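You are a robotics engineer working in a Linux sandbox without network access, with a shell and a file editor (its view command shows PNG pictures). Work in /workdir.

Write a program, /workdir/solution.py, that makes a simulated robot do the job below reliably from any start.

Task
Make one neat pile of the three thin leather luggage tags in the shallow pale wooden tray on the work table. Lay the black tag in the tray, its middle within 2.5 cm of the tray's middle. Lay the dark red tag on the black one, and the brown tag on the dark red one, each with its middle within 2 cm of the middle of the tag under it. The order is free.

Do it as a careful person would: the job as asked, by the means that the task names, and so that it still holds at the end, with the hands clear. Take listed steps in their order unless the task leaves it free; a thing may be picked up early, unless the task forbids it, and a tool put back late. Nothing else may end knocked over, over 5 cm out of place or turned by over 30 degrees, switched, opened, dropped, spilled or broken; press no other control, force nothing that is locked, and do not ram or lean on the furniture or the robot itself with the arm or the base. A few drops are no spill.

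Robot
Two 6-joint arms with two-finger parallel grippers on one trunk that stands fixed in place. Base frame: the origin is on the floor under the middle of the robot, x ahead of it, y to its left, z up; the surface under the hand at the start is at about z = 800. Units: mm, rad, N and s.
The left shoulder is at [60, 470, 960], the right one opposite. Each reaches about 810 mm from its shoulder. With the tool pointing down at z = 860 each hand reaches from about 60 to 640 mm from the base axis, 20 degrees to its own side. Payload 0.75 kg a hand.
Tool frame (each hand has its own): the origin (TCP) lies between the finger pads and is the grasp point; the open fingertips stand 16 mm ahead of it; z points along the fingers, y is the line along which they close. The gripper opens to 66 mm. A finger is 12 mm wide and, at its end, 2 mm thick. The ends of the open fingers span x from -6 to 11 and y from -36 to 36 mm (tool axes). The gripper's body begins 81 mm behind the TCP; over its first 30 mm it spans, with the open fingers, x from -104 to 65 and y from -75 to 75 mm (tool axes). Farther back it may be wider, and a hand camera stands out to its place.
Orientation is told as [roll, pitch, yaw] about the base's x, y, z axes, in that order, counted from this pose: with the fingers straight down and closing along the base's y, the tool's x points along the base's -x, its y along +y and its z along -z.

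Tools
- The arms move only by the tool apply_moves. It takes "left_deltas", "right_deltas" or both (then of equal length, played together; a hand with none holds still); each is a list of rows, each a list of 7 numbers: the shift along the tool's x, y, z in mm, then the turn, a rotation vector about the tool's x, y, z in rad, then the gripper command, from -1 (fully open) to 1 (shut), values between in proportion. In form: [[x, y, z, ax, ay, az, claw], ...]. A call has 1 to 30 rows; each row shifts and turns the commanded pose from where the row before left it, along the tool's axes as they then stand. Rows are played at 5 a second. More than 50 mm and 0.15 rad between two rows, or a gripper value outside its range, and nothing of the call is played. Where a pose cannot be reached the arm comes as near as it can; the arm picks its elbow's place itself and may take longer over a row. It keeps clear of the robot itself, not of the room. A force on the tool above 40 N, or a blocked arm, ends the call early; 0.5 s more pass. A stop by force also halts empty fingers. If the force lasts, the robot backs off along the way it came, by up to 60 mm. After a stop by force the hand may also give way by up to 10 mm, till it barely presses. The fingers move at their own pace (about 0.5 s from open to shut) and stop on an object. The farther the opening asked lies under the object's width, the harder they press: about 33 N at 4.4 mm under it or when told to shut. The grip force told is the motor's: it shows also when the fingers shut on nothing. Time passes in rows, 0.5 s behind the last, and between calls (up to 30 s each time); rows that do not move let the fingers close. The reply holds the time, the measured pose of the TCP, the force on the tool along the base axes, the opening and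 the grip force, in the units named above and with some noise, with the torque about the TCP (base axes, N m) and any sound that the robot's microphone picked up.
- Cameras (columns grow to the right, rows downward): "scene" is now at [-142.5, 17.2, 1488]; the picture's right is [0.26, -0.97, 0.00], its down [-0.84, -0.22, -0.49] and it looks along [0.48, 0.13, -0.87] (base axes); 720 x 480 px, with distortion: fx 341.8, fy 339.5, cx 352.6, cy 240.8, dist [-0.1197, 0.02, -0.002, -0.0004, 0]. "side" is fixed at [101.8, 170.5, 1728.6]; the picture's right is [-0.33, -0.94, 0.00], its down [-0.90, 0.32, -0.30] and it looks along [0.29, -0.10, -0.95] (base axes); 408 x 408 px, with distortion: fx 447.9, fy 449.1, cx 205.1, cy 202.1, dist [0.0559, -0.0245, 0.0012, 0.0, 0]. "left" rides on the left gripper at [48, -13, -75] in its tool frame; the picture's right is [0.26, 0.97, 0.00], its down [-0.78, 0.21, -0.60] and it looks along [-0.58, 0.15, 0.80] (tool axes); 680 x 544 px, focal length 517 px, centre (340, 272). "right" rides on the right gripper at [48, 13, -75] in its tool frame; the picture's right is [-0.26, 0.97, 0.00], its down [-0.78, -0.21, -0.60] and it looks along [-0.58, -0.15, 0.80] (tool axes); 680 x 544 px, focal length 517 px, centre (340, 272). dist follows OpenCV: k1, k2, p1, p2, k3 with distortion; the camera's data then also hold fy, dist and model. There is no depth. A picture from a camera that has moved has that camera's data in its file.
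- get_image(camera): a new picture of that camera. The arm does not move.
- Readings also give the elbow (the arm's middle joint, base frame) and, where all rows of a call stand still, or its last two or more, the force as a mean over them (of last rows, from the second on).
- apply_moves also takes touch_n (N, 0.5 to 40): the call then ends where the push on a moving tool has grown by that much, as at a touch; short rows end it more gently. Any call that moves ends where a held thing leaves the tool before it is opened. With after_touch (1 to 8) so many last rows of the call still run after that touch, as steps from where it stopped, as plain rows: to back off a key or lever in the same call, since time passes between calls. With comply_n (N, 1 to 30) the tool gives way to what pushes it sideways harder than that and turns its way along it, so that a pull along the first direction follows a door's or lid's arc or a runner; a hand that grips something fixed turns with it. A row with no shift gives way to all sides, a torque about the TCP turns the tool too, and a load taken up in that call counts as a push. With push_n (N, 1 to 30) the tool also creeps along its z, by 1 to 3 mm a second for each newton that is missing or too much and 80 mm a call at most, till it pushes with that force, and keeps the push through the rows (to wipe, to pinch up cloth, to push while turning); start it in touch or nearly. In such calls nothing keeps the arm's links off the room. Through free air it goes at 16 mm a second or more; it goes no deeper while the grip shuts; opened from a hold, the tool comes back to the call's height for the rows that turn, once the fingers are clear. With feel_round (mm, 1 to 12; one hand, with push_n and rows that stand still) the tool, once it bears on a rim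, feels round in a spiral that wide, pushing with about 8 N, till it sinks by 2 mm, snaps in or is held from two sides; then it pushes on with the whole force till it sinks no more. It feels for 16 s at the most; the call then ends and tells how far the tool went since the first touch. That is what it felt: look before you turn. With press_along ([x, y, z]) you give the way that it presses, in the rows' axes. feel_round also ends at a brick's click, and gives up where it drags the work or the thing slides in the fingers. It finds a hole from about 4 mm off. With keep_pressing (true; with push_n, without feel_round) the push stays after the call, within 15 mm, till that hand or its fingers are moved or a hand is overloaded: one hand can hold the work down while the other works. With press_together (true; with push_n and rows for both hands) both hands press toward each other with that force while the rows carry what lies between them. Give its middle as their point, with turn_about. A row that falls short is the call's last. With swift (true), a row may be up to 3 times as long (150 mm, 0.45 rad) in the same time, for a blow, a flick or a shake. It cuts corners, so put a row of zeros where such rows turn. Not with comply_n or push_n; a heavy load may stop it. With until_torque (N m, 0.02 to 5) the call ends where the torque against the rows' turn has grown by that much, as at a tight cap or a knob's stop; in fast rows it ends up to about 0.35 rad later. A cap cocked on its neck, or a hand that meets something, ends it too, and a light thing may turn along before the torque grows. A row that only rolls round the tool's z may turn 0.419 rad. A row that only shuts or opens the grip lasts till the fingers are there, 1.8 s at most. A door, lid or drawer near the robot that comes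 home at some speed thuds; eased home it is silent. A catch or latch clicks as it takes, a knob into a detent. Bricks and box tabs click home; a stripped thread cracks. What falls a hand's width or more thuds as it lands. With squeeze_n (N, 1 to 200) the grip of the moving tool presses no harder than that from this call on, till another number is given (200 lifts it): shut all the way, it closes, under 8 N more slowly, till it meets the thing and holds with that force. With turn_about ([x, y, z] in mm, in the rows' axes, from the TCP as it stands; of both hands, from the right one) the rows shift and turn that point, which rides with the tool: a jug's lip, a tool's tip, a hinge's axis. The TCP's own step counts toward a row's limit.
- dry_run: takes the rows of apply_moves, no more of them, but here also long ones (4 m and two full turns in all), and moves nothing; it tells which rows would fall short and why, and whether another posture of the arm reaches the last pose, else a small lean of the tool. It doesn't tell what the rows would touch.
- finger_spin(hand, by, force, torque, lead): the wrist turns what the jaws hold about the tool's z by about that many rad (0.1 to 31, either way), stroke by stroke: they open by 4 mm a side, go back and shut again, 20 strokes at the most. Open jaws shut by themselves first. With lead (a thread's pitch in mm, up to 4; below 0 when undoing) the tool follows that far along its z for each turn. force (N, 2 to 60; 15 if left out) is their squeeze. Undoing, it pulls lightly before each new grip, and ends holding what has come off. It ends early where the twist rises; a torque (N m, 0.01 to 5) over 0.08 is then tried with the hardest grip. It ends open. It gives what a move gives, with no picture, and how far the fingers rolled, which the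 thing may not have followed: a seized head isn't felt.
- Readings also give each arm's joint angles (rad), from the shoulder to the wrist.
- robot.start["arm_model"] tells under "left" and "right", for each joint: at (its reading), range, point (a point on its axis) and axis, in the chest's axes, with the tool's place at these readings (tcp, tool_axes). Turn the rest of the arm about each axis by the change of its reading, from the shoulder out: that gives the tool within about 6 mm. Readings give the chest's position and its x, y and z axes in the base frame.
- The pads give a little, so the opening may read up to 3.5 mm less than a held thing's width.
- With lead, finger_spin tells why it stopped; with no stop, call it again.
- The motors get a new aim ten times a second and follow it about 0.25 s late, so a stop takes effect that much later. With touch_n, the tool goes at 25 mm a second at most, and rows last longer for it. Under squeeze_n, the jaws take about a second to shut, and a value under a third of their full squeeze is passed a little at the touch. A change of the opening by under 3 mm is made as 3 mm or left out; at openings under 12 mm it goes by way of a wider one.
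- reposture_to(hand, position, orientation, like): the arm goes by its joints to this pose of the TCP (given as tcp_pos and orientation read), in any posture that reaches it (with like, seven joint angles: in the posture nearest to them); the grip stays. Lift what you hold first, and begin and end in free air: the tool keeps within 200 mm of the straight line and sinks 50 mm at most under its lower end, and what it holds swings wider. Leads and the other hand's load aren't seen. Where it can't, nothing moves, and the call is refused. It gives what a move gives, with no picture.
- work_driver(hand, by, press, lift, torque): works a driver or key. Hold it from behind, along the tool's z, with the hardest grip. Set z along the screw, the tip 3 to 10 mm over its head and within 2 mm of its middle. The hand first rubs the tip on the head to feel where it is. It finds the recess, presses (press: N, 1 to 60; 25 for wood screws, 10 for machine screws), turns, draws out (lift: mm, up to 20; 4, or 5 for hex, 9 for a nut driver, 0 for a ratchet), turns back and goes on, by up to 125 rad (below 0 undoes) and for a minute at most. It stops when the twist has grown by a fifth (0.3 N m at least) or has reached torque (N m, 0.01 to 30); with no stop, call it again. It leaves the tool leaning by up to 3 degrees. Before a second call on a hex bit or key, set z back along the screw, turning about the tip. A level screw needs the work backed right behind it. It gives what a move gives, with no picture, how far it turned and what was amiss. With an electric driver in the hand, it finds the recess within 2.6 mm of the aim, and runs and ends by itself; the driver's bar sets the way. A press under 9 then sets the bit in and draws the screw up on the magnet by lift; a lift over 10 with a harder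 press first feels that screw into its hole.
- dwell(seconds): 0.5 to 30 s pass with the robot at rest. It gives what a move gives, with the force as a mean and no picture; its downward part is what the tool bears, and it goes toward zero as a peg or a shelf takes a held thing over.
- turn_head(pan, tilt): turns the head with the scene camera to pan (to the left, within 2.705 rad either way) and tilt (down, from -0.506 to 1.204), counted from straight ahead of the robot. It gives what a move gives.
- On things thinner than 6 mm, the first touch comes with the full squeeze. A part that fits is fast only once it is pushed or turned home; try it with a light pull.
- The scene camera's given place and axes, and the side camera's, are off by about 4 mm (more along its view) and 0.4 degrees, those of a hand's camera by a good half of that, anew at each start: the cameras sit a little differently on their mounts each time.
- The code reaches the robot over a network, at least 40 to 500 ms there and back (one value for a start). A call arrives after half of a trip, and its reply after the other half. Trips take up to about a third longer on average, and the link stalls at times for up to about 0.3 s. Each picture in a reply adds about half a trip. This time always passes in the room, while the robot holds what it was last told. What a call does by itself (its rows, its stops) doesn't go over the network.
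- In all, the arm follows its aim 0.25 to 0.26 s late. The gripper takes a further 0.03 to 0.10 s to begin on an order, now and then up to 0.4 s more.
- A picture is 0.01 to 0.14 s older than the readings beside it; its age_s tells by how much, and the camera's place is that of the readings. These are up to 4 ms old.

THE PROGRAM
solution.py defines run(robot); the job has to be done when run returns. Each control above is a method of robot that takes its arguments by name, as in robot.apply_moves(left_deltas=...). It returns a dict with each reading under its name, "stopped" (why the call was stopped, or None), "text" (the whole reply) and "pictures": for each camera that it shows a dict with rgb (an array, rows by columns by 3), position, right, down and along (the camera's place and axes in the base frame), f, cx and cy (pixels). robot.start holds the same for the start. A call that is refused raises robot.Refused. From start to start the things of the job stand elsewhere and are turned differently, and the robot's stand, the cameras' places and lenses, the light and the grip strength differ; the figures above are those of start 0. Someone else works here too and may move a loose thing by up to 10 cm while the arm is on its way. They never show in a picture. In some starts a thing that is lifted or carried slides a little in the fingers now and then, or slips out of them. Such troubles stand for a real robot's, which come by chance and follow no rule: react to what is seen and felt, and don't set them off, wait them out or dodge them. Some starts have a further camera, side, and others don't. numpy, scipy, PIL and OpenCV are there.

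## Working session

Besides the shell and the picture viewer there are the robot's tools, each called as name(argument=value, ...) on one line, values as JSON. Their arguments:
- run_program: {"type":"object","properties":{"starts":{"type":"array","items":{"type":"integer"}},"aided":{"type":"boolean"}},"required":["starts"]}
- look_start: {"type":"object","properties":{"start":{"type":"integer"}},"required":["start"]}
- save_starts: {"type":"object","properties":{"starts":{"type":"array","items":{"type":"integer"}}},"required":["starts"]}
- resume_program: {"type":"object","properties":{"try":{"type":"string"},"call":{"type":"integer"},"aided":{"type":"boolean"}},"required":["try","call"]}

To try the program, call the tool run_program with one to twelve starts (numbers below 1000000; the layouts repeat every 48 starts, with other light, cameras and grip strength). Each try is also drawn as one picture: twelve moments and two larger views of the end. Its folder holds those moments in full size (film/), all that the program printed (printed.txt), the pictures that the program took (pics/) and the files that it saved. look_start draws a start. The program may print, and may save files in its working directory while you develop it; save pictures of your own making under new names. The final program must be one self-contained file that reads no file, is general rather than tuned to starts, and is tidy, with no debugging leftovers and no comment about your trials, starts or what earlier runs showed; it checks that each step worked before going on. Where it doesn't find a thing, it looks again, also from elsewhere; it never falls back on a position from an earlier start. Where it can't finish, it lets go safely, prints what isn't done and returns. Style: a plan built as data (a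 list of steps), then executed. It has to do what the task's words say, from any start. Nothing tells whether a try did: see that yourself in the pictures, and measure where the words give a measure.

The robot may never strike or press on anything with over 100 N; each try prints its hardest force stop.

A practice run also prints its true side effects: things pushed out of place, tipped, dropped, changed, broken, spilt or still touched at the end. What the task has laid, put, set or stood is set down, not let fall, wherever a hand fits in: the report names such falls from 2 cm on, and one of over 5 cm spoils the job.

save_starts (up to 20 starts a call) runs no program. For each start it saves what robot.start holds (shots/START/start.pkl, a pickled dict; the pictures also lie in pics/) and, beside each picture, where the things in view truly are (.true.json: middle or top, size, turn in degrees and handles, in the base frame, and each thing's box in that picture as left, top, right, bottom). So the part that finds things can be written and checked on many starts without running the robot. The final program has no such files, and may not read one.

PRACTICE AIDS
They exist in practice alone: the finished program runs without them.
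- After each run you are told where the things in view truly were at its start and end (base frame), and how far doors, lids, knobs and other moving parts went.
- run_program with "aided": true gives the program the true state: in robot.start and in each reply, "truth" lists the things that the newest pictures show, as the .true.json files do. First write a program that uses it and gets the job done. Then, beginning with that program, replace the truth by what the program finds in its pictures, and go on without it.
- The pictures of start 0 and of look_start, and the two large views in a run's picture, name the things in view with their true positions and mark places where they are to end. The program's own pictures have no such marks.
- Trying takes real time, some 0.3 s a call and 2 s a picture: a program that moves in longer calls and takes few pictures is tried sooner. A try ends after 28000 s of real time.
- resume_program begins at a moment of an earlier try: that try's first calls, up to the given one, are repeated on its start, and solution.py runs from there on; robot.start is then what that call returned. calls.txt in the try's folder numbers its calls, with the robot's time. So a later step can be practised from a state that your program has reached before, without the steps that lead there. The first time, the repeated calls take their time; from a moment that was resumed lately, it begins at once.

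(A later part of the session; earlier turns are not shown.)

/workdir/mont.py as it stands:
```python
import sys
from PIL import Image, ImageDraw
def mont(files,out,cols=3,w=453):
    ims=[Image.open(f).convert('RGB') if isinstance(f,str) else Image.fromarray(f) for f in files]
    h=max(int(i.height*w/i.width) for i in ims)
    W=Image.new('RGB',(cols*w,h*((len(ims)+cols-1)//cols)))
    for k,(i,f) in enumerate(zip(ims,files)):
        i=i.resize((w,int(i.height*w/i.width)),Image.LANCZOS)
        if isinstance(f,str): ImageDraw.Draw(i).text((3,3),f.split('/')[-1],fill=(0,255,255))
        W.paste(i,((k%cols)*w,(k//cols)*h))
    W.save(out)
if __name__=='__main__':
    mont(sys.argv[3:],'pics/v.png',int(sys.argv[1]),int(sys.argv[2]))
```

run_program(starts=[2,7,3], aided=true)

```text
start 2: the program ran to its end; ended at 182 s after 123 calls; force stops 0; side effects: none; picture: runs/006_start2/film.png
truly, at the start (base frame, mm): leather luggage tag middle [364.0, 85.0, 802.0], turned -180.0 degrees; leather tag tray middle [608.0, 20.0, 806.0], turned 90.0 degrees; leather luggage tag middle [484.0, -14.0, 802.0], turned -180.0 degrees; leather luggage tag middle [510.0, 212.0, 802.0], turned -180.0 degrees; rechargeable battery middle [700.0, 270.0, 817.0], turned -92.0 degrees; rechargeable battery middle [700.0, 350.0, 817.0], turned -96.0 degrees; work table right drawer middle [522.0, -125.0, 694.0], slid to 0.0 (shut 0.0, open 323.0); battery tray middle [730.0, 310.0, 808.0], turned -90.0 degrees; work table middle drawer middle [522.0, 450.0, 694.0], slid to 0.0 (shut 0.0, open 323.0); battery tester test button middle [745.0, 89.0, 830.0], slid to -0.0 (shut 0.0, open 3.0)
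truly, at the end (base frame, mm): leather luggage tag middle [609.0, 18.0, 807.0], turned -149.0 degrees; leather tag tray middle [608.0, 21.0, 806.0], turned 90.0 degrees; leather luggage tag middle [612.0, 13.0, 811.0], turned -146.0 degrees; leather luggage tag middle [617.0, 14.0, 816.0], turned -145.0 degrees; work table middle drawer middle [522.0, 450.0, 694.0], slid to 0.0 (shut 0.0, open 323.0); rechargeable battery middle [700.0, 443.0, 817.0], turned -88.0 degrees; rechargeable battery middle [700.0, 350.0, 817.0], turned -96.0 degrees; wool ball middle [728.0, -350.0, 839.0], turned -150.0 degrees; rechargeable battery middle [700.0, 270.0, 817.0], turned -92.0 degrees; thimble middle [710.0, 515.0, 815.0], turned -90.0 degrees; spare battery dish middle [730.0, 443.0, 808.0], turned -90.0 degrees; work table right drawer middle [522.0, -125.0, 694.0], slid to 0.0 (shut 0.0, open 323.0); battery tray middle [730.0, 310.0, 808.0], turned -90.0 degrees; flower brooch middle [710.0, 575.0, 809.0], turned -90.0 degrees
truly, parts that move: work table right drawer slides from 0 (shut) to 323 (open) mm: 0 at the start, 0 to 0 on the way, 0 at the end; work table middle drawer slides from 0 (shut) to 323 (open) mm: 0 at the start, 0 to 0 on the way, 0 at the end; battery tester test button slides from 0 (shut) to 3 (open) mm: -0 at the start, -0 to -0 on the way, -0 at the end; battery tester bay contact spring slides from 0 (shut) to 3 (open) mm: -0 at the start, -0 to -0 on the way, -0 at the end; eyelet press lever turns from 0 (shut) to 55 (open) degrees: -0 at the start, -0 to -0 on the way, -0 at the end; camping lantern switch slides from 0 (shut) to 24 (open) mm: 0 at the start, 0 to 0 on the way, 0 at the end
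The three tags are piled in the tray.

start 7: the program ran to its end; ended at 306 s after 244 calls; force stops 0; side effects: none; picture: runs/006_start7/film.png
truly, at the start (base frame, mm): leather luggage tag middle [247.0, 100.0, 802.0], turned -180.0 degrees; leather tag tray middle [474.0, 108.0, 806.0], turned 82.0 degrees; leather luggage tag middle [288.0, -105.0, 802.0], turned -180.0 degrees; leather luggage tag middle [227.0, 319.0, 802.0], turned -180.0 degrees; work table right drawer middle [422.0, -75.0, 694.0], slid to 0.0 (shut 0.0, open 323.0); rechargeable battery middle [600.0, 320.0, 817.0], turned -92.0 degrees; wool ball middle [517.0, -300.0, 839.0], turned -150.0 degrees; battery tester test button middle [645.0, 139.0, 830.0], slid to -0.0 (shut 0.0, open 3.0); rechargeable battery middle [600.0, 400.0, 817.0], turned -96.0 degrees; battery tester middle [660.0, 170.0, 822.0], turned -84.0 degrees; battery tray middle [630.0, 360.0, 808.0], turned -90.0 degrees; battery tester bay contact spring middle [685.0, 197.0, 838.0], slid to -0.0 (shut 0.0, open 3.0); rechargeable battery middle [600.0, 493.0, 817.0], turned -88.0 degrees; work table middle drawer middle [422.0, 500.0, 694.0], slid to 0.0 (shut 0.0, open 323.0); spare battery dish middle [630.0, 493.0, 808.0], turned -90.0 degrees
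truly, at the end (base frame, mm): leather luggage tag middle [471.0, 104.0, 807.0], turned 172.0 degrees; leather tag tray middle [474.0, 108.0, 806.0], turned 82.0 degrees; leather luggage tag middle [314.0, 103.0, 803.0], turned 173.0 degrees; leather luggage tag middle [313.0, 98.0, 808.0], turned 173.0 degrees; wool ball middle [517.0, -300.0, 839.0], turned -150.0 degrees; rechargeable battery middle [600.0, 400.0, 817.0], turned -96.0 degrees; rechargeable battery middle [600.0, 320.0, 817.0], turned -92.0 degrees; rechargeable battery middle [600.0, 493.0, 817.0], turned -88.0 degrees; work table middle drawer middle [422.0, 500.0, 694.0], slid to 0.0 (shut 0.0, open 323.0); battery tray middle [630.0, 360.0, 808.0], turned -90.0 degrees; spare battery dish middle [630.0, 493.0, 808.0], turned -90.0 degrees; thimble middle [610.0, 565.0, 815.0], turned -90.0 degrees; rechargeable battery middle [660.0, 493.0, 817.0], turned -84.0 degrees; jewellery tray middle [610.0, 630.0, 806.0], turned -90.0 degrees; wool winder crank middle [745.0, -423.0, 874.0], turned to 0.0 degrees (shut 0.0, open 360.0); battery tester middle [660.0, 170.0, 822.0], turned -84.0 degrees
truly, parts that move: work table right drawer slides from 0 (shut) to 323 (open) mm: 0 at the start, 0 to 0 on the way, 0 at the end; battery tester test button slides from 0 (shut) to 3 (open) mm: -0 at the start, -0 to -0 on the way, -0 at the end; battery tester bay contact spring slides from 0 (shut) to 3 (open) mm: -0 at the start, -0 to -0 on the way, -0 at the end; work table middle drawer slides from 0 (shut) to 323 (open) mm: 0 at the start, 0 to 0 on the way, 0 at the end; wool winder crank turns from 0 (shut) to 360 (open) degrees: 0 at the start, 0 to 0 on the way, 0 at the end; camping lantern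 switch slides from 0 (shut) to 24 (open) mm: 0 at the start, 0 to 0 on the way, 0 at the end; eyelet press lever turns from 0 (shut) to 55 (open) degrees: -0 at the start, -0 to -0 on the way, -0 at the end
Setback: the hand camera does not see the black tag where it was.
Setback: the brown tag does not lie as it should.
Setback: the dark red tag is not to be seen.
Setback: the dark red tag is not to be seen.
Setback: the dark red tag is not to be seen.
Setback: the dark red tag is not to be seen.
Setback: the dark red tag is not to be seen.
Setback: the dark red tag is not to be seen.
Setback: the dark red tag is not to be seen.
Setback: the dark red tag is not to be seen.
Setback: the dark red tag is not to be seen.
Setback: the dark red tag is not to be seen.
Not done: the dark red tag is not to be seen. Not on the pile: dark red, brown.

start 3: the program ran to its end; ended at 629 s after 407 calls; force stops 0; side effects: tag tray was pushed out of place; picture: runs/006_start3/film.png
truly, at the start (base frame, mm): leather luggage tag middle [338.0, 70.0, 802.0], turned -180.0 degrees; leather tag tray middle [442.0, 70.0, 806.0], turned 90.0 degrees; leather luggage tag middle [344.0, -221.0, 802.0], turned -180.0 degrees; leather luggage tag middle [319.0, 329.0, 802.0], turned -180.0 degrees; wool ball middle [562.0, -300.0, 839.0], turned -150.0 degrees; rechargeable battery middle [650.0, 320.0, 817.0], turned -92.0 degrees; battery tester test button middle [695.0, 139.0, 830.0], slid to -0.0 (shut 0.0, open 3.0); work table right drawer middle [472.0, -75.0, 694.0], slid to 0.0 (shut 0.0, open 323.0); battery tester middle [710.0, 170.0, 822.0], turned -84.0 degrees; rechargeable battery middle [650.0, 400.0, 817.0], turned -96.0 degrees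; battery tester bay contact spring middle [735.0, 197.0, 838.0], slid to -0.0 (shut 0.0, open 3.0); battery tray middle [680.0, 360.0, 808.0], turned -90.0 degrees
truly, at the end (base frame, mm): leather luggage tag middle [360.0, -44.0, 806.0], turned -179.0 degrees; leather tag tray middle [357.0, -39.0, 806.0], turned 94.0 degrees; leather luggage tag middle [514.0, 41.0, 803.0], turned 179.0 degrees; leather luggage tag middle [514.0, 57.0, 808.0], turned 180.0 degrees; wool ball middle [562.0, -300.0, 839.0], turned -150.0 degrees; work table middle drawer middle [472.0, 500.0, 694.0], slid to 0.0 (shut 0.0, open 323.0); rechargeable battery middle [650.0, 400.0, 817.0], turned -96.0 degrees; rechargeable battery middle [650.0, 320.0, 817.0], turned -92.0 degrees; rechargeable battery middle [650.0, 493.0, 817.0], turned -88.0 degrees; battery tray middle [680.0, 360.0, 808.0], turned -90.0 degrees; spare battery dish middle [680.0, 493.0, 808.0], turned -90.0 degrees; thimble middle [660.0, 565.0, 815.0], turned -90.0 degrees; rechargeable battery middle [710.0, 493.0, 817.0], turned -84.0 degrees; flower brooch middle [660.0, 625.0, 809.0], turned -90.0 degrees; jewellery tray middle [660.0, 630.0, 806.0], turned -90.0 degrees
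truly, parts that move: battery tester test button slides from 0 (shut) to 3 (open) mm: -0 at the start, -0 to -0 on the way, -0 at the end; work table right drawer slides from 0 (shut) to 323 (open) mm: 0 at the start, 0 to 0 on the way, 0 at the end; battery tester bay contact spring slides from 0 (shut) to 3 (open) mm: -0 at the start, -0 to -0 on the way, -0 at the end; work table middle drawer slides from 0 (shut) to 323 (open) mm: 0 at the start, 0 to 0 on the way, 0 at the end; eyelet press lever turns from 0 (shut) to 55 (open) degrees: -0 at the start, -0 to -0 on the way, -0 at the end
Setback: stopped in row 7 (left hand): the held thing left the tool; the commanded pose is now the measured one.
Setback: the fingers did not close on the dark red tag.
Setback: the fingers did not close on the dark red tag.
Setback: the fingers did not close on the dark red tag.
Setback: the tag slipped out of the fingers.
Setback: stopped in row 6 (left hand): the held thing left the tool; the commanded pose is now the measured one.
Setback: the dark red tag is not to be seen.
Setback: the dark red tag is not to be seen.
Setback: the dark red tag is not to be seen.
Setback: the dark red tag is not to be seen.
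Setback: the dark red tag is not to be seen.
Setback: the dark red tag is not to be seen.
Not done: the dark red tag is not to be seen. Not on the pile: dark red, brown.
```

```bash
cd /workdir && ./lg 006_start7 | grep -v 'sight \[\|hand_for\|open_to\|calibrate' | cut -c1-210 | head -100
```

```text
[1] truth tag[247, 100, 802] -180 t0 tray[474, 108, 806] 82 t0 tag[288, -105, 802] -180 t0 tag[227, 319, 802] -180 t0
[4] survey tray [468.4 107.9 800. ] ypr[81. 0. 0.] {'dark red': (array([ 286.5, -102. ]), -90), 'black': (array([246.5, 101. ]), -90), 'brown': (array([225.6, 318. ]), -92)} []
[4] PLAN lay on pile black left end0 lean20 short9 [468.4 107.9 804. ] ypr[-99. 0. 0.]; lay on pile dark red left end0 lean20 short9 [468.4 107.9 804. ] ypr[-99. 0. 0.]; lay on pile brown le
[4] STEP pick black left end0 lean20 short9 
[9] truth tag[288, 36, 803] -179 t0
[10] sight None 
[10] SETBACK the hand camera does not see the black tag where it was
[13] survey tray [468.4 107.9 800. ] ypr[81. 0. 0.] {'black': (array([286.2, 37.5]), -90), 'dark red': (array([ 286.5, -102. ]), -90), 'brown': (array([225.6, 318. ]), -92)} []
[13] PLAN lay on pile black left end0 lean26 short9 [468.4 107.9 804. ] ypr[-99. 0. 0.]; lay on pile dark red left end0 lean20 short9 [468.4 107.9 804. ] ypr[-99. 0. 0.]; lay on pile brown l
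[13] STEP pick black left end0 lean26 short9 
[25] touched True [295. 44.2 803.1] lowest 800.3
[27] truth tag[291, 36, 803] -179 t0
[27] offset left [ 6.7 -2.1 1.7] [-1.3 2.4 4.6]
[28] truth tag[292, 38, 826] -179 t1
[29] hold [-8.1 -0.4 2. ] ypr[ 0.2 -25.7 -0.8]
[29] STEP lay on pile black left end0 lean26 short9 [468.4 107.9 804. ] ypr[-99. 0. 0.]
[30] truth tag[341, 85, 833] 179 t0
[31] truth tag[385, 138, 833] 177 t1
[32] truth tag[434, 189, 831] 174 t1
[33] truth tag[482, 236, 828] 173 t1
[34] base [468.4 107.9 800. ] ypr[81. 0. 0.] now [468.3 106.9 800. ] ypr[81. 0. 0.]
[35] truth tag[477, 173, 829] 172 t1
[36] truth tag[471, 107, 829] 172 t2
[37] hold [-8.1 -0.4 2. ] ypr[ 0.2 -25.7 -0.9]
[38] truth tag[475, 107, 820] 173 t1
[39] truth tag[472, 106, 811] 172 t0
[40] truth tag[471, 106, 810] 172 t1
[41] truth tag[471, 106, 808] 172 t1
[42] truth tag[470, 106, 807] 172 t0
[43] truth tag[471, 105, 807] 172 t0
[46] touched True [475. 112. 809.1] lowest 789.4
[51] STEP check pile black 
[53] survey tray [468.4 107.9 800. ] ypr[81. 0. 0.] {'dark red': (array([ 286.5, -102. ]), -90), 'black': (array([470.6, 105.8]), -98), 'brown': (array([225.6, 318. ]), -92)} ['black']
[53] offset left [ 7.6 -4.2 4.6] [-2.4 2. 3.1]
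[53] STEP pick dark red left end0 lean20 short9 
[64] touched True [291.4 -97.4 802.5] lowest 799.8
[66] truth tag[289, -105, 803] -180 t0
[66] offset left [ 4.2 -2.8 0.8] [-1.2 2.9 3. ]
[67] truth tag[288, -104, 819] -180 t1
[68] truth tag[290, -106, 835] -179 t0
[69] hold [-7.3 -0.3 1.9] ypr[ 0.3 -19.9 -0.8]
[69] STEP lay on pile dark red left end0 lean20 short9 [468.4 107.9 804. ] ypr[-99. 0. 0.]
[70] truth tag[330, -38, 835] 179 t1
[71] truth tag[369, 29, 833] 176 t1
[72] truth tag[408, 100, 833] 175 t0
[73] truth tag[447, 168, 832] 172 t1
[74] truth tag[488, 235, 834] 171 t1
[75] base [467.2 105.2 804. ] ypr[-97.5 0. 0. ] now [467.3 105.2 804. ] ypr[-97.5 0. 0. ]
[76] truth tag[479, 170, 828] 172 t1
[77] truth tag[473, 103, 831] 172 t0
[78] hold [-7.3 -0.3 1.9] ypr[ 0.3 -19.8 -0.9]
[79] truth tag[473, 100, 828] 173 t0
[80] truth tag[473, 101, 821] 173 t1
[81] truth tag[473, 101, 820] 173 t1
[82] truth tag[473, 101, 818] 173 t1
[83] truth tag[472, 101, 816] 173 t1
[84] truth tag[472, 102, 813] 173 t0
[85] truth tag[472, 102, 812] 173 t0
[86] truth tag[472, 101, 812] 173 t0
[87] truth tag[471, 104, 807] 172 t0
[88] truth tag[472, 100, 812] 173 t0
[89] touched True [475.2 106.8 813.4] lowest 797.1
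[94] STEP check pile dark red 
[96] overhang -0.2 [468.4 101.3 809. ] ypr[-99. 0. 0.]
[96] survey tray [468.4 107.9 800. ] ypr[81. 0. 0.] {'brown': (array([225.6, 318. ]), -92), 'dark red': (array([476.2, 102.6]), -99)} ['black', 'dark red']
[96] offset left [ 6.1 -4.7 3.1] [-2.5 2.1 4.7]
[96] STEP pick brown left end0 lean20 short9 
[108] touched True [231.1 324.2 803.1] lowest 800.3
[110] truth tag[228, 319, 803] -180 t0
[110] offset left [ 5.3 -1.5 1.4] [-1.8 1.3 6. ]
[111] truth tag[227, 321, 830] 180 t0
[112] hold [-7.5 -0.4 1.9] ypr[ 0.2 -19.7 -1. ]
[112] STEP lay on pile brown left end0 lean20 short9 [468.4 107.9 804. ] ypr[-99. 0. 0.]
[113] truth tag[311, 293, 830] 178 t0
[114] truth tag[395, 265, 830] 175 t0
[115] truth tag[484, 238, 830] 173 t0
[116] base [468.4 101.3 809. ] ypr[-99. 0. 0.] now [468.3 101.3 809. ] ypr[-99. 0. 0.]
[117] truth tag[476, 168, 829] 172 t0
[118] truth tag[474, 98, 829] 173 t0
[119] hold [-7.5 -0.4 1.9] ypr[ 0.2 -19.7 -1. ]
[120] truth tag[473, 96, 825] 173 t0
[121] truth tag[472, 96, 823] 173 t0
[122] truth tag[472, 96, 822] 173 t0
[123] truth tag[472, 96, 821] 173 t0
[124] truth tag[473, 96, 819] 173 t0
[125] truth tag[473, 96, 818] 173 t0
[126] truth tag[473, 96, 817] 173 t0
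[127] truth tag[472, 100, 811] 173 t0 tag[473, 95, 816] 173 t0
[128] truth tag[473, 100, 811] 173 t0
[129] truth tag[473, 99, 811] 173 t0
[130] truth tag[473, 94, 816] 173 t0
[130] touched True [476. 101.1 818. ] lowest 800.6
[135] STEP check pile brown 
[137] survey tray [468.4 107.9 800. ] ypr[81. 0. 0.] {'black': (array([763.9, 610.9]), 23), 'brown': (array([481.4, 97.3]), -98)} ['black', 'dark red']
[137] offset left [ 6.3 -4.6 3.1] [-2.5 2.1 3.3]
[137] SETBACK the brown tag does not lie as it should
[143] survey tray [468.3 106.9 800. ] ypr[81. 0. 0.] {'black': (array([763.7, 610.9]), 23), 'brown': (array([481.4, 97.2]), -98)} ['black', 'dark red']
[143] PLAN lay aside brown left end0 lean20 short9 [310. 100. 800.] ypr[-97.5 0. 0. ]
[143] STEP pick brown left end0 lean20 short9 
[154] touched False [476.7 102.1 814.5] lowest 815.3
```

```bash
cd /workdir && ./lg 006_start7 full | awk -F'[][]' '$2>=14 && $2<=53' | cut -c1-150
```

```text
[14] go l [288. 134.1 872.4] err [1.7 0.1 1.9] [ 0.6 -0.6 0.2] F [-0.7, 1.8, 6.4] gap 55.0 t 26.2
[15] sight [293.8 31.3 803.3] ypr[-85.6 -1.7 -2.5] hand in tag [-100.7 -1. 72.2] ypr[ -5. -23.5 2. ]
[16] go l [290.6 67. 828.7] err [-0.5 -0.2 -0.9] [ 0.2 0.1 -0.3] F [-8.2, 11.6, 3.5] gap 55.0 t 28.2
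[17] sight [293. 34.4 801.8] ypr[-85.5 -1.3 -2.5] hand in tag [-32.1 -1.1 27.6] ypr[ 0.2 -26.2 -1.3]
[18] go l [291.1 54.5 812.5] err [-0.4 -0.2 -0.6] [-0.2 0.1 -0.1] F [-8.2, 12.2, 5.2] gap 55.0 t 29.8
[19] sight [293.4 35.3 801.5] ypr[-85.4 -1.3 -2.5] hand in tag [-19. -1.3 11.3] ypr[ 0.5 -26.3 -1.4]
[20] go l [293.7 45.1 804.8] err [1. 0.8 0. ] [ 0. -0.2 -0.1] F [-7.5, 12.8, 4.0] gap 55.0 t 31.8
[21] sink [294.1 44.9 803.8] F [-5.6, 8.1, 5.4] tq 2.2
[22] sink [294.9 44.6 803.2] F [-6.8, 12.0, 5.4] tq 2.2
[23] sink [295. 44.4 803.1] F [-8.6, 13.0, 7.6] tq 3.1
[24] sink [295.2 44.2 803.1] F [-8.3, 13.6, 9.2] tq 3.8
[25] sink [295. 44.2 803.1] F [-10.4, 13.1, 3.9] tq 1.6
[25] touched True [295. 44.2 803.1] lowest 800.3
[26] sight [292.9 35.4 801.7] ypr[-85.3 -1.2 -2.4] hand in tag [-8.5 2.7 1.8] ypr[ 0.3 -25.8 -0.9]
[27] truth tag[291, 36, 803] -179 t0
[27] open_to 0 gap 43.0 18.7 [295. 43.7 803.6]
[27] offset left [ 6.7 -2.1 1.7] [-1.3 2.4 4.6]
[28] truth tag[292, 38, 826] -179 t1
[28] go l [294.7 45.2 826.7] err [-0.3 1.5 -5.3] [ 0.9 0.3 -0.1] F [1.1, -0.3, -9.8] gap 43.0 t 39.2
[29] hold [-8.1 -0.4 2. ] ypr[ 0.2 -25.7 -0.8]
[29] STEP lay on pile black left end0 lean26 short9 [468.4 107.9 804. ] ypr[-99. 0. 0.]
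[30] truth tag[341, 85, 833] 179 t0
[30] go l [344.3 92.5 834.5] err [ 1.8 -2.6 2.5] [-0.6 0.2 0.3] F [11.3, -13.3, -6.3] gap 43.0 t 41.4
[31] truth tag[385, 138, 833] 177 t1
[31] go l [388.7 145.1 834.7] err [-1.5 0.3 2.7] [-0.4 0.4 0.4] F [-14.3, 8.2, 1.5] gap 43.0 t 43.3
[32] truth tag[434, 189, 831] 174 t1
[32] go l [438. 195.3 833.1] err [-0. 0.6 1.1] [-0.1 -0.2 -0.5] F [-15.6, 7.2, 1.5] gap 43.0 t 45.2
[33] truth tag[482, 236, 828] 173 t1
[33] go l [486.2 242.5 830.5] err [ 0.5 -2. -1.5] [-0.2 0.1 0.4] F [-18.3, 4.0, 1.6] gap 43.0 t 47.0
[34] rim score 0.0487
[34] base [468.4 107.9 800. ] ypr[81. 0. 0.] now [468.3 106.9 800. ] ypr[81. 0. 0.]
[34] hand_for [475.1 105.8 805.7] ypr[-94.3 -1.6 -2.2] -> [475.4 114. 807.4]
[35] truth tag[477, 173, 829] 172 t1
[35] go l [480.4 179.7 832.1] err [-0.3 1.5 0.1] [ 0.2 -0.3 -0.3] F [-15.9, 8.8, 2.0] gap 43.0 t 50.1
[36] truth tag[471, 107, 829] 172 t2
[36] go l [474.5 113.9 831.8] err [-0.9 -0.1 -0.2] [ 0.6 -0. -0.3] F [-18.7, 12.2, 0.6] gap 43.0 t 51.9
[37] hold [-8.1 -0.4 2. ] ypr[ 0.2 -25.7 -0.9]
[37] hand_for [475.1 105.8 805.7] ypr[-94.3 -1.6 -2.2] -> [475.4 114. 807.4]
[38] truth tag[475, 107, 820] 173 t1
[38] go l [478.3 113.8 823.2] err [ 2.9 -0.2 1.8] [-0.3 -0.1 0.3] F [0.5, -0.5, 5.1] gap 43.0 t 53.7
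[39] truth tag[472, 106, 811] 172 t0
[39] go l [475.7 113.2 814.3] err [ 0.3 -0.8 -0.1] [-0.5 -0.2 0.1] F [0.1, -0.7, 4.8] gap 43.0 t 55.0
[40] truth tag[471, 106, 810] 172 t1
[40] sink [474.6 113.4 813. ] F [3.0, -0.9, 6.0] tq 3.0
[41] truth tag[471, 106, 808] 172 t1
[41] sink [474.2 113. 810.5] F [3.5, -0.6, 5.6] tq 2.8
[42] truth tag[470, 106, 807] 172 t0
[42] sink [474.4 112.9 809.6] F [5.2, -2.3, 5.7] tq 2.9
[43] truth tag[471, 105, 807] 172 t0
[43] sink [474.6 112.4 809.4] F [1.9, 0.5, 7.8] tq 3.9
[44] sink [474.9 112.2 809.1] F [-1.1, 2.4, 10.3] tq 5.2
[45] sink [475. 112. 809.1] F [-1.0, 1.6, 10.8] tq 5.5
[46] sink [475. 112. 809.1] F [2.4, -1.0, 6.3] tq 3.2
[46] touched True [475. 112. 809.1] lowest 789.4
[47] open_to 57.0 gap 57.0 0.3 [474.5 112.1 809. ]
[48] go l [472. 112.6 814. ] err [-2.5 0.5 -9. ] [ 0.2 0.5 -0.2] F [5.7, -4.4, -8.2] gap 56.9 t 63.4
[49] go l [472.1 112.4 820.4] err [-2.4 0.3 -2.6] [ 0.3 0.6 -0.2] F [-1.6, 0.9, -9.3] gap 56.9 t 64.7
[50] go l [480.6 142.1 838.4] err [ 2.8 -0.8 3. ] [-0.2 -0.4 0.5] F [19.4, -10.6, -5.5] gap 56.9 t 66.1
[51] sight [474.8 101. 808.6] ypr[-94.4 -2.6 -1.7] hand in tag [-40. 1.6 31.8] ypr[ 0.8 -24.8 -0.9]
[51] STEP check pile black 
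[52] go l [342.8 402. 979.7] err [2.8 2. 9.7] [-0.9 -0.8 -0.2] F [14.3, -3.2, 2.4] gap 56.9 t 70.1
[53] rim score 0.0582
[53] survey tray [468.4 107.9 800. ] ypr[81. 0. 0.] {'dark red': (array([ 286.5, -102. ]), -90), 'black': (array([470.6, 105.8]), -98), 'brown': (arra
[53] offset left [ 7.6 -4.2 4.6] [-2.4 2. 3.1]
[53] STEP pick dark red left end0 lean20 short9 
```

```bash
cd /workdir && ./lg 006_start3 | grep 'STEP\|SETB\|survey\|hold\|tray\[\|base\|TEXT' | cut -c1-200
```

```text
[1] truth tag[338, 70, 802] -180 t0 tray[442, 70, 806] 90 t0 tag[344, -221, 802] -180 t0 tag[319, 329, 802] -180 t0
[4] survey tray [440. 67.5 800. ] ypr[90. 0. 0.] {'dark red': (array([ 346. , -218.5]), -90), 'black': (array([339. , 70.5]), -90), 'brown': (array([319.5, 327. ]), -90)} []
[4] STEP pick black left end0 lean20 short9 
[22] hold UNSEEN [-8.3 1. 1.8] ypr[ 0.4 -19.6 -1.4]
[22] STEP lay on pile black left end0 lean20 short9 [440. 67.5 804. ] ypr[-90. 0. 0.]
[25] base [440. 67.5 800. ] ypr[90. 0. 0.] now [441. 67.5 800. ] ypr[90. 0. 0.]
[28] hold [-8.8 -0.3 5. ] ypr[ 0.3 -29.3 -0.3]
[49] STEP check pile black 
[51] survey tray [440. 67.5 800. ] ypr[90. 0. 0.] {'dark red': (array([ 346.4, -218.5]), -88), 'brown': (array([319.1, 327. ]), -92), 'black': (array([445., 66.]), -90)} ['black']
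[51] STEP pick dark red right end0 lean20 short9 
[77] hold UNSEEN [-11.8 2.1 1.3] ypr[ 0.5 -18.8 -0. ]
[77] STEP lay aside dark red right end0 lean20 short9 [ 330. -100. 800.] ypr[-90. 0. 0.]
[80] hold UNSEEN [-11.8 2.1 1.3] ypr[ 0.5 -18.8 -0. ]
[96] survey tray [440. 67.5 800. ] ypr[90. 0. 0.] {'dark red': (array([ 331.8, -101. ]), -93), 'brown': (array([319.1, 327. ]), -92), 'black': (array([445.1, 66. ]), -90)} ['black']
[96] STEP pick dark red left end0 lean20 short9 
[113] hold [-8.1 -0.4 1.6] ypr[ 0.7 -19.6 -1.3]
[113] STEP lay on pile dark red left end0 lean20 short9 [440. 67.5 804. ] ypr[-90. 0. 0.]
[116] SETBACK stopped in row 7 (left hand): the held thing left the tool; the commanded pose is now the measured one
[117] SETBACK the tag slipped out of the fingers
[121] survey tray [439. 68.5 800. ] ypr[90. 0. 0.] {'brown': (array([319.1, 326.9]), -92), 'black': (array([445.5, 66. ]), -90), 'dark red': (array([411.1, 115.5]), -92)} ['black']
[121] STEP pick dark red left end0 lean20 short9 
[128] truth tag[443, 65, 806] -179 t0 tray[443, 70, 806] 90 t0
[130] truth tag[443, 64, 806] -180 t0 tray[443, 69, 806] 90 t0
[134] truth tag[445, 63, 806] 180 t0 tray[446, 67, 806] 89 t0 tag[408, 113, 809] 179 t7
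[135] truth tray[447, 67, 806] 89 t0 tag[408, 113, 809] 179 t8
[135] SETBACK the fingers did not close on the dark red tag
[138] survey tray [442.5 66. 800. ] ypr[88.5 0. 0. ] {'brown': (array([319.1, 327. ]), -92), 'black': (array([448.6, 64. ]), -92), 'dark red': (array([413.9, 114. ]), -88)} ['black']
[138] STEP pick dark red left end0 lean26 short9 
[151] truth tag[448, 62, 807] 179 t0 tray[450, 66, 806] 88 t0 tag[412, 112, 809] 178 t8
[152] truth tag[446, 64, 824] 179 t1 tray[448, 68, 824] 88 t1 tag[409, 114, 828] 178 t7
[153] truth tag[448, 61, 834] 178 t0 tray[450, 65, 834] 88 t0 tag[412, 111, 837] 178 t8
[154] hold [-6.6 -2.3 -2. ] ypr[ 1.4 -26. -1.2]
[154] STEP lay aside dark red left end0 lean26 short9 [310. 120. 800.] ypr[-88.5 0. 0. ]
[155] truth tag[402, 66, 834] -179 t3 tray[403, 70, 834] 90 t3 tag[363, 114, 839] 180 t4
[156] truth tag[350, 74, 830] -177 t7 tray[352, 78, 830] 92 t7 tag[311, 121, 838] -178 t0
[157] hold [-6.7 -2.3 -2.1] ypr[ 1. -26.2 -1. ]
[158] truth tag[346, 71, 813] -178 t5 tray[348, 75, 812] 91 t6 tag[307, 118, 820] -179 t1
[159] truth tag[348, 71, 806] -178 t0 tray[349, 76, 806] 92 t0 tag[308, 119, 810] -178 t6
[161] truth tag[348, 71, 806] -177 t0 tray[350, 75, 806] 92 t0 tag[308, 118, 810] -178 t6
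[164] truth tray[351, 75, 806] 92 t0 tag[309, 118, 809] -178 t8
[169] survey tray [348.5 72.5 800. ] ypr[92.5 0. 0. ] {'brown': (array([319.1, 326.9]), -92), 'black': (array([352.4, 71.7]), -88), 'dark red': (array([314.8, 118.9]), -84)} ['black']
[169] STEP pick dark red left end0 lean26 short9 
[183] truth tag[352, 70, 807] -178 t0 tray[353, 74, 806] 91 t0 tag[313, 117, 809] -179 t8
[184] truth tag[352, 70, 806] -178 t0 tray[354, 73, 806] 91 t0
[184] SETBACK the fingers did not close on the dark red tag
[187] survey tray [352. 71.6 800. ] ypr[91.5 0. 0. ] {'brown': (array([319.1, 327. ]), -92), 'black': (array([355., 70.]), -90), 'dark red': (array([318.5, 117.9]), -85)} ['black']
[187] STEP pick dark red left end0 lean32 short9 
[200] truth tag[354, 69, 806] -179 t0 tray[356, 73, 806] 91 t0 tag[315, 116, 809] -179 t8
[201] SETBACK the fingers did not close on the dark red tag
[204] survey tray [353.5 70. 800. ] ypr[90. 0. 0.] {'brown': (array([319.1, 326.9]), -92), 'black': (array([357.5, 69.5]), -90), 'dark red': (array([321.3, 117.4]), -87)} ['black']
[204] STEP pick dark red right end3 lean26 short9 
[217] truth tag[350, 70, 806] -179 t0 tray[357, 73, 806] 91 t0 tag[317, 117, 810] -179 t9
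[218] truth tag[347, 64, 810] -179 t2 tray[354, 67, 809] 91 t2 tag[314, 112, 815] -179 t8
[219] truth tag[350, 69, 818] -179 t8 tray[357, 72, 817] 91 t8 tag[318, 116, 830] -180 t10
[220] hold [10.4 -2.7 0.5] ypr[178.5 -24.2 3.8]
[220] STEP lay aside dark red right end3 lean26 short9 [ 330. -120. 800.] ypr[-87. 0. 0.]
[221] truth tag[353, -7, 824] -178 t13 tray[359, -5, 822] 91 t13 tag[321, 39, 840] -179 t8
[222] truth tag[351, -11, 821] -178 t12 tray[357, -8, 819] 92 t12 tag[318, 35, 835] -178 t8
[223] truth tag[359, -43, 806] -178 t0 tray[357, -38, 806] 93 t0 tag[323, 0, 810] -178 t8
[223] SETBACK the tag slipped out of the fingers
[224] SETBACK the tag slipped out of the fingers
[228] survey tray [356.7 -40.4 800. ] ypr[93.5 0. 0. ] {'dark red': (array([328.2, 0.5]), -87), 'brown': (array([319.1, 327. ]), -92), 'black': (array([363.5, -42.5]), -90)} ['black']
[228] STEP pick dark red left end0 lean37 short9 
[238] truth tray[357, -39, 806] 94 t0
[243] hold [-7.9 -0.4 1. ] ypr[ 1.6 -36.9 -1.7]
[243] STEP lay aside dark red left end0 lean37 short9 [330. 140. 800.] ypr[-87. 0. 0.]
[246] hold [-8.1 -0.3 1.9] ypr[ 0.1 -42.5 -0. ]
[262] survey tray [357.7 -40.8 800. ] ypr[93.5 0. 0. ] {'brown': (array([319.1, 327. ]), -92), 'black': (array([363.1, -42.6]), -90), 'dark red': (array([326.2, 138. ]), -87)} ['black']
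[262] STEP pick dark red left end0 lean37 short9 
[279] hold [-5.7 -0.4 1.3] ypr[ 0.8 -37.1 -1.1]
[279] STEP lay on pile dark red left end0 lean37 short9 [360.3 -42.4 804. ] ypr[-90. 0. 0.]
[281] base [360.3 -42.4 804. ] ypr[-90. 0. 0.] now [360.4 -42.5 804. ] ypr[-90. 0. 0.]
[284] hold UNSEEN [-5.7 -0.4 1.3] ypr[ 0.8 -37.1 -1.1]
[297] STEP check pile dark red 
[299] survey tray [357.7 -40.8 800. ] ypr[93.5 0. 0. ] {'brown': (array([319.1, 327. ]), -92), 'dark red': (array([366.5, -44.5]), -90)} ['black', 'dark red']
[299] STEP pick brown left end0 lean20 short9 
[318] hold [-7.8 -0.3 1.3] ypr[ 0.3 -20.2 -0.2]
[318] STEP lay on pile brown left end0 lean20 short9 [360.3 -42.4 804. ] ypr[-90. 0. 0.]
[322] base [360.1 -43.9 809. ] ypr[-90. 0. 0.] now [360.1 -43.7 809. ] ypr[-90. 0. 0.]
[324] SETBACK stopped in row 6 (left hand): the held thing left the tool; the commanded pose is now the measured one
[325] SETBACK the tag slipped out of the fingers
[334] survey tray [357.7 -40.8 800. ] ypr[93.5 0. 0. ] {'brown': (array([372.6, -29. ]), -92)} ['black', 'dark red']
[334] STEP pick brown left end0 lean20 short9 
[349] hold [-7. -0.4 -2.6] ypr[ 0.3 -20.2 -0.6]
[349] STEP lay aside brown left end0 lean20 short9 [510. 60. 800.] ypr[-91.5 0. 0. ]
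[353] hold UNSEEN [-7. -0.4 -2.6] ypr[ 0.3 -20.2 -0.6]
[372] survey tray [357.7 -40.8 800. ] ypr[93. 0. 0.] {'brown': (array([518.8, 58. ]), -93), 'black': (array([364., -43.]), -90)} ['black']
[372] SETBACK the dark red tag is not to be seen
[379] survey tray [358.2 -40.8 800. ] ypr[93.5 0. 0. ] {'brown': (array([518.8, 58. ]), -93), 'black': (array([364. , -43.5]), -90)} ['black']
[379] SETBACK the dark red tag is not to be seen
[386] survey tray [357.7 -40.8 800. ] ypr[93.5 0. 0. ] {'brown': (array([517.8, 58. ]), -93), 'black': (array([364.4, -43.5]), -88)} ['black']
[386] SETBACK the dark red tag is not to be seen
[393] survey tray [357.2 -40.9 800. ] ypr[93.5 0. 0. ] {'brown': (array([517.8, 58.5]), -93), 'black': (array([364.4, -43. ]), -88)} ['black']
[393] SETBACK the dark red tag is not to be seen
[400] survey tray [356.7 -40.9 800. ] ypr[93. 0. 0.] {'brown': (array([517.8, 58.5]), -93), 'black': (array([363.6, -43.1]), -90)} ['black']
[400] SETBACK the dark red tag is not to be seen
[407] survey tray [357.7 -40.8 800. ] ypr[93.5 0. 0. ] {'brown': (array([518.6, 58.5]), -92), 'black': (array([364.4, -43.5]), -88)} ['black']
[407] SETBACK the dark red tag is not to be seen
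```

```bash
cd /workdir && ./lg 006_start3 full | awk -F'[][]' '($2>=113 && $2<=135) || ($2>=18 && $2<=48)' | cut -c1-150; ls runs/006_start3/pics | grep png | tr '\n' ' '
```

```text
[18] sink [340.4 79. 801.2] F [-9.1, 9.9, 2.4] tq 1.0
[18] touched True [340.4 79. 801.2] lowest 798.4
[19] sight [339.9 70.7 799.6] ypr[-86.6 -0.6 -1.5] hand in tag [-8.3 1. 1.8] ypr[ 0.4 -19.6 -1.4]
[20] truth tag[339, 69, 803] 180 t0
[20] open_to 0 gap 43.0 18.3 [340.2 78.6 801.5]
[20] offset left [ 0.9 0.2 -0.4] [-0.6 1.4 3.4]
[21] truth tag[339, 70, 827] 180 t1
[21] go l [340.2 78.6 826.3] err [-0. -0.1 -5.7] [ 0.8 0.4 -0. ] F [-0.9, 1.9, -8.4] gap 43.0 t 31.8
[22] truth tag[339, 70, 828] 180 t1
[22] hold UNSEEN [-8.3 1. 1.8] ypr[ 0.4 -19.6 -1.4]
[22] STEP lay on pile black left end0 lean20 short9 [440. 67.5 804. ] ypr[-90. 0. 0.]
[23] truth tag[386, 133, 833] -180 t4
[23] go l [386.7 140.8 835.3] err [ 0.2 -1.7 3.3] [-0.6 0.7 0.3] F [13.8, -10.2, -4.6] gap 43.0 t 34.7
[24] truth tag[432, 197, 831] 180 t9
[24] go l [433.2 204.8 834.9] err [ 0.4 -1.7 2.9] [-0.6 -0.5 0. ] F [-8.0, 2.7, 0.3] gap 43.0 t 37.0
[25] rim score 0.0405
[25] base [440. 67.5 800. ] ypr[90. 0. 0.] now [441. 67.5 800. ] ypr[90. 0. 0.]
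[25] hand_for [440.9 67.7 803.6] ypr[-86.6 -0.6 -1.5] -> [441.4 76. 805.2]
[26] truth tag[436, 135, 828] 180 t10
[26] go l [436.7 142.8 831.7] err [-0.6 2.5 -0.3] [ 0.5 -0.2 -0.2] F [-14.3, 10.0, 0.8] gap 43.0 t 40.4
[27] truth tag[441, 69, 827] 180 t10
[27] go l [441.8 77.1 831.1] err [ 0.3 1.1 -0.9] [ 0.4 -0.1 -0.2] F [-15.1, 13.8, 0.8] gap 43.0 t 42.5
[28] hold [-8.8 -0.3 5. ] ypr[ 0.3 -29.3 -0.3]
[28] hand_for [440.9 67.7 803.6] ypr[-86.6 -0.6 -1.5] -> [440.2 76. 809.3]
[29] truth tag[439, 67, 814] -179 t6
[29] go l [440.3 75.4 817.4] err [ 0.1 -0.6 -5.9] [0.1 0.7 0.3] F [16.4, -12.9, -5.0] gap 43.0 t 45.5
[30] go l [440.4 75.9 817.3] err [ 0.2 -0.1 1. ] [0.1 0.3 0.2] F [16.3, -14.5, -4.7] gap 43.0 t 46.7
[31] truth tag[439, 68, 813] -179 t6
[31] sink [439.9 76.4 816.6] F [12.5, -11.4, -4.5] tq -2.2
[32] truth tag[440, 67, 813] -179 t6
[32] sink [440.6 75.9 817. ] F [12.8, -10.7, -3.4] tq -1.7
[33] truth tag[440, 66, 813] -180 t5
[33] sink [441.3 74.9 816.8] F [13.9, -11.8, -2.3] tq -1.1
[34] truth tag[440, 67, 812] -179 t5
[34] sink [441. 75.3 815.8] F [13.8, -10.9, -2.6] tq -1.3
[35] truth tag[440, 66, 812] -180 t5
[35] sink [441.4 75. 815.9] F [11.2, -9.1, -1.2] tq -0.6
[36] truth tag[439, 67, 811] -180 t5
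[36] sink [440.8 75.7 814.7] F [11.1, -9.5, -1.6] tq -0.8
[37] truth tag[440, 67, 811] -180 t5
[37] sink [441. 75.5 814.7] F [6.9, -5.4, 0.0] tq 0.0
[38] truth tag[440, 66, 811] -180 t5
[38] sink [441.5 75.2 814.9] F [5.4, -5.4, 1.6] tq 0.8
[39] truth tag[441, 66, 811] -180 t5
[39] sink [442.1 74.9 814.8] F [6.2, -6.0, 0.9] tq 0.4
[40] sink [442.5 74.2 814.8] F [4.0, -4.2, 2.3] tq 1.1
[41] truth tag[442, 65, 811] -179 t5
[41] sink [443.2 73.9 814.7] F [5.2, -3.8, 3.7] tq 1.8
[42] sink [443.2 73.8 814.4] F [-0.6, 0.0, 3.8] tq 1.9
[43] truth tag[442, 65, 811] -179 t4
[43] sink [444. 73.7 814.4] F [6.1, -3.9, 4.4] tq 2.1
[44] truth tag[443, 64, 811] -180 t4
[44] sink [444.2 73.4 814.2] F [3.5, -2.8, 5.7] tq 2.8
[45] truth tag[442, 65, 810] -180 t4
[45] sink [443.3 73.7 813.9] F [-1.8, 0.7, 0.3] tq 0.1
[45] touched True [443.3 73.7 813.9] lowest 791.3
[46] truth tag[442, 65, 807] -179 t0
[46] open_to 57.0 gap 57.0 0.0 [443.4 75. 813.2]
[47] go l [442.9 76.8 828.4] err [-0.5 1.8 1.2] [-0.1 0. -0. ] F [6.1, -5.1, -7.9] gap 57.0 t 66.0
[48] go l [438.1 98.8 837.6] err [-0.6 -0.7 0.3] [ 0. 0.1 -0.1] F [10.9, -9.4, -5.9] gap 57.0 t 67.7
[113] hold [-8.1 -0.4 1.6] ypr[ 0.7 -19.6 -1.3]
[113] STEP lay on pile dark red left end0 lean20 short9 [440. 67.5 804. ] ypr[-90. 0. 0.]
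[114] truth tag[358, -28, 838] 178 t1
[114] go l [359.6 -19.5 836.5] err [1.9 1.8 4.5] [-0.5 -0.1 -0.1] F [14.7, -20.1, -4.3] gap 43.0 t 164.5
[115] truth tag[381, 44, 836] 179 t1
[115] go l [382.4 51.7 834.9] err [-0.7 -2.4 2.9] [-0.2 0.1 0.1] F [14.3, -15.6, -4.0] gap 43.0 t 166.8
[116] STOPPED stopped in row 7 (left hand): the held thing left the tool; the commanded pose is now the measured one
[116] truth tag[442, 65, 806] -179 t0 tag[405, 114, 809] 176 t8
[116] SETBACK stopped in row 7 (left hand): the held thing left the tool; the commanded pose is now the measured one
[117] go l [382.1 55.4 829.8] err [-0.6 1.1 -2.2] [ 0.3 0.1 -0.1] F [-12.2, 13.8, 0.4] gap 0.0 t 171.9
[117] SETBACK the tag slipped out of the fingers
[118] open_to 57.0 gap 56.6 0.0 [381.7 54.8 829.6]
[119] go l [381.2 55.7 844.2] err [-0.6 0.9 -5.8] [ 0.4 0.2 -0.1] F [-1.5, 1.5, -9.1] gap 56.6 t 174.9
[120] go l [340. 397.3 978.7] err [-0. -2.7 8.7] [-1.6 -0.6 0.3] F [12.8, -2.5, 1.7] gap 56.6 t 179.0
[121] rim score 0.0443
[121] survey tray [439. 68.5 800. ] ypr[90. 0. 0.] {'brown': (array([319.1, 326.9]), -92), 'black': (array([445.5, 66. ]), -90), 'dark red': (array([4
[121] PLAN lay aside dark red left end0 lean20 short9 [410. 260. 800.] ypr[-91.5 0. 0. ]
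[121] STEP pick dark red left end0 lean20 short9 
[122] go l [414.3 199.5 870.3] err [ 1. 1.3 -0.2] [0.4 0.7 0.2] F [0.5, 1.3, 5.0] gap 56.6 t 184.1
[123] sight [408.9 111.1 807.7] ypr[-90.5 -1.2 6.5] hand in tag [-87.1 12. 63.4] ypr[ 1.9 -18.3 -8.8]
[124] go l [410.1 142.1 833.3] err [ 1. 0.2 -0.8] [ 0.3 -0.5 -0.2] F [4.2, -2.6, 5.5] gap 56.6 t 186.8
[125] sight [407. 113.7 807. ] ypr[-90.5 -1.3 6.3] hand in tag [-27.9 5.8 26.4] ypr[ -0.1 -19.6 -0.4]
[126] go l [405.6 131.5 818. ] err [-1.5 -0.4 -0.4] [ 0.3 0.1 -0.3] F [-10.5, 9.6, 3.1] gap 56.6 t 189.0
[127] sight [406.9 114.7 806.5] ypr[-90.4 -1.2 6.3] hand in tag [-16.5 -0.1 11.9] ypr[ -0. -19.9 -1.3]
[128] truth tag[443, 65, 806] -179 t0 tray[443, 70, 806] 90 t0
[128] go l [406.7 123.1 810.3] err [-0.2 -0.7 0.5] [-0.3 0. 0.3] F [-6.9, 6.9, 3.9] gap 56.6 t 191.4
[129] truth tag[443, 65, 806] -180 t0 tag[406, 114, 809] 176 t8
[129] sink [406.9 122.7 809.1] F [-7.2, 6.8, 3.9] tq 1.7
[130] truth tag[443, 64, 806] -180 t0 tray[443, 69, 806] 90 t0
[130] sink [407.8 122. 809.2] F [-0.9, 1.7, 5.7] tq 2.4
[131] truth tag[444, 64, 806] -180 t0
[131] sink [407.6 121.6 807.5] F [-3.2, 2.1, 4.4] tq 1.9
[132] sink [407.8 122. 804.3] F [-5.1, 4.6, 5.4] tq 2.3
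[132] touched False [407.8 122. 804.3] lowest 805.3
[133] sight [408.6 114.6 806.5] ypr[-90.6 -1.2 6.3] hand in tag [-7.5 -1.1 -2. ] ypr[ 1.2 -20.4 -1. ]
[134] truth tag[445, 63, 806] 180 t0 tray[446, 67, 806] 89 t0 tag[408, 113, 809] 179 t7
[134] open_to 0 gap 47.1 18.9 [407.9 120.7 804.5]
[135] truth tray[447, 67, 806] 89 t0 tag[408, 113, 809] 179 t8
[135] open_to 57.0 gap 57.0 0.0 [408. 120.7 804.5]
[135] SETBACK the fingers did not close on the dark red tag
000_left.png 000_right.png 000_scene.png 000_side.png 005_scene.png 007_left.png 010_left.png 012_left.png 014_left.png 023_left.png 027_left.png 031_scene.png 035_left.png 060_left.png 063_scene.png 065_right.png 068_right.png 071_right.png 073_right.png 075_right.png 091_right.png 094_right.png 098_right.png 115_right.png 118_scene.png 120_left.png 123_left.png 125_left.png 133_left.png 137_left.png 147_scene.png 149_left.png 151_left.png 154_left.png 160_left.png 166_scene.png 168_left.png 170_left.png 172_left.png 179_left.png 184_left.png 187_left.png 198_left.png 200_scene.png 202_left.png 204_left.png 206_left.png 214_left.png 220_scene.png 222_left.png 224_left.png 226_left.png 233_left.png 238_scene.png 240_right.png 242_right.png 244_right.png 251_right.png 255_right.png 264_scene.png 266_left.png 268_left.png 270_left.png 276_left.png 280_left.png 283_left.png 298_left.png 300_scene.png 302_left.png 304_left.png 306_left.png 314_left.png 318_left.png 320_scene.png 323_left.png 336_left.png 339_scene.png 341_left.png 343_left.png 345_left.png 355_left.png 359_left.png 363_scene.png 370_scene.png 372_scene.png 374_scene.png 375_side.png 377_left.png 379_left.png 381_left.png 386_left.png 390_left.png 395_left.png 406_left.png 409_scene.png 411_scene.png 413_scene.png 414_side.png 416_scene.png 418_scene.png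 420_scene.png 421_side.png 423_scene.png 425_scene.png 427_scene.png 428_side.png 430_scene.png 432_scene.png 434_scene.png 435_side.png 437_scene.png 439_scene.png 441_scene.png 442_side.png 444_scene.png 446_scene.png 448_scene.png 449_side.png 
```

```bash
cd /workdir && P=runs/006_start3/pics; python3 mont.py 3 560 $P/027_left.png $P/094_right.png $P/323_left.png $P/151_left.png $P/160_left.png $P/379_left.png
```

```text
(no output)
```

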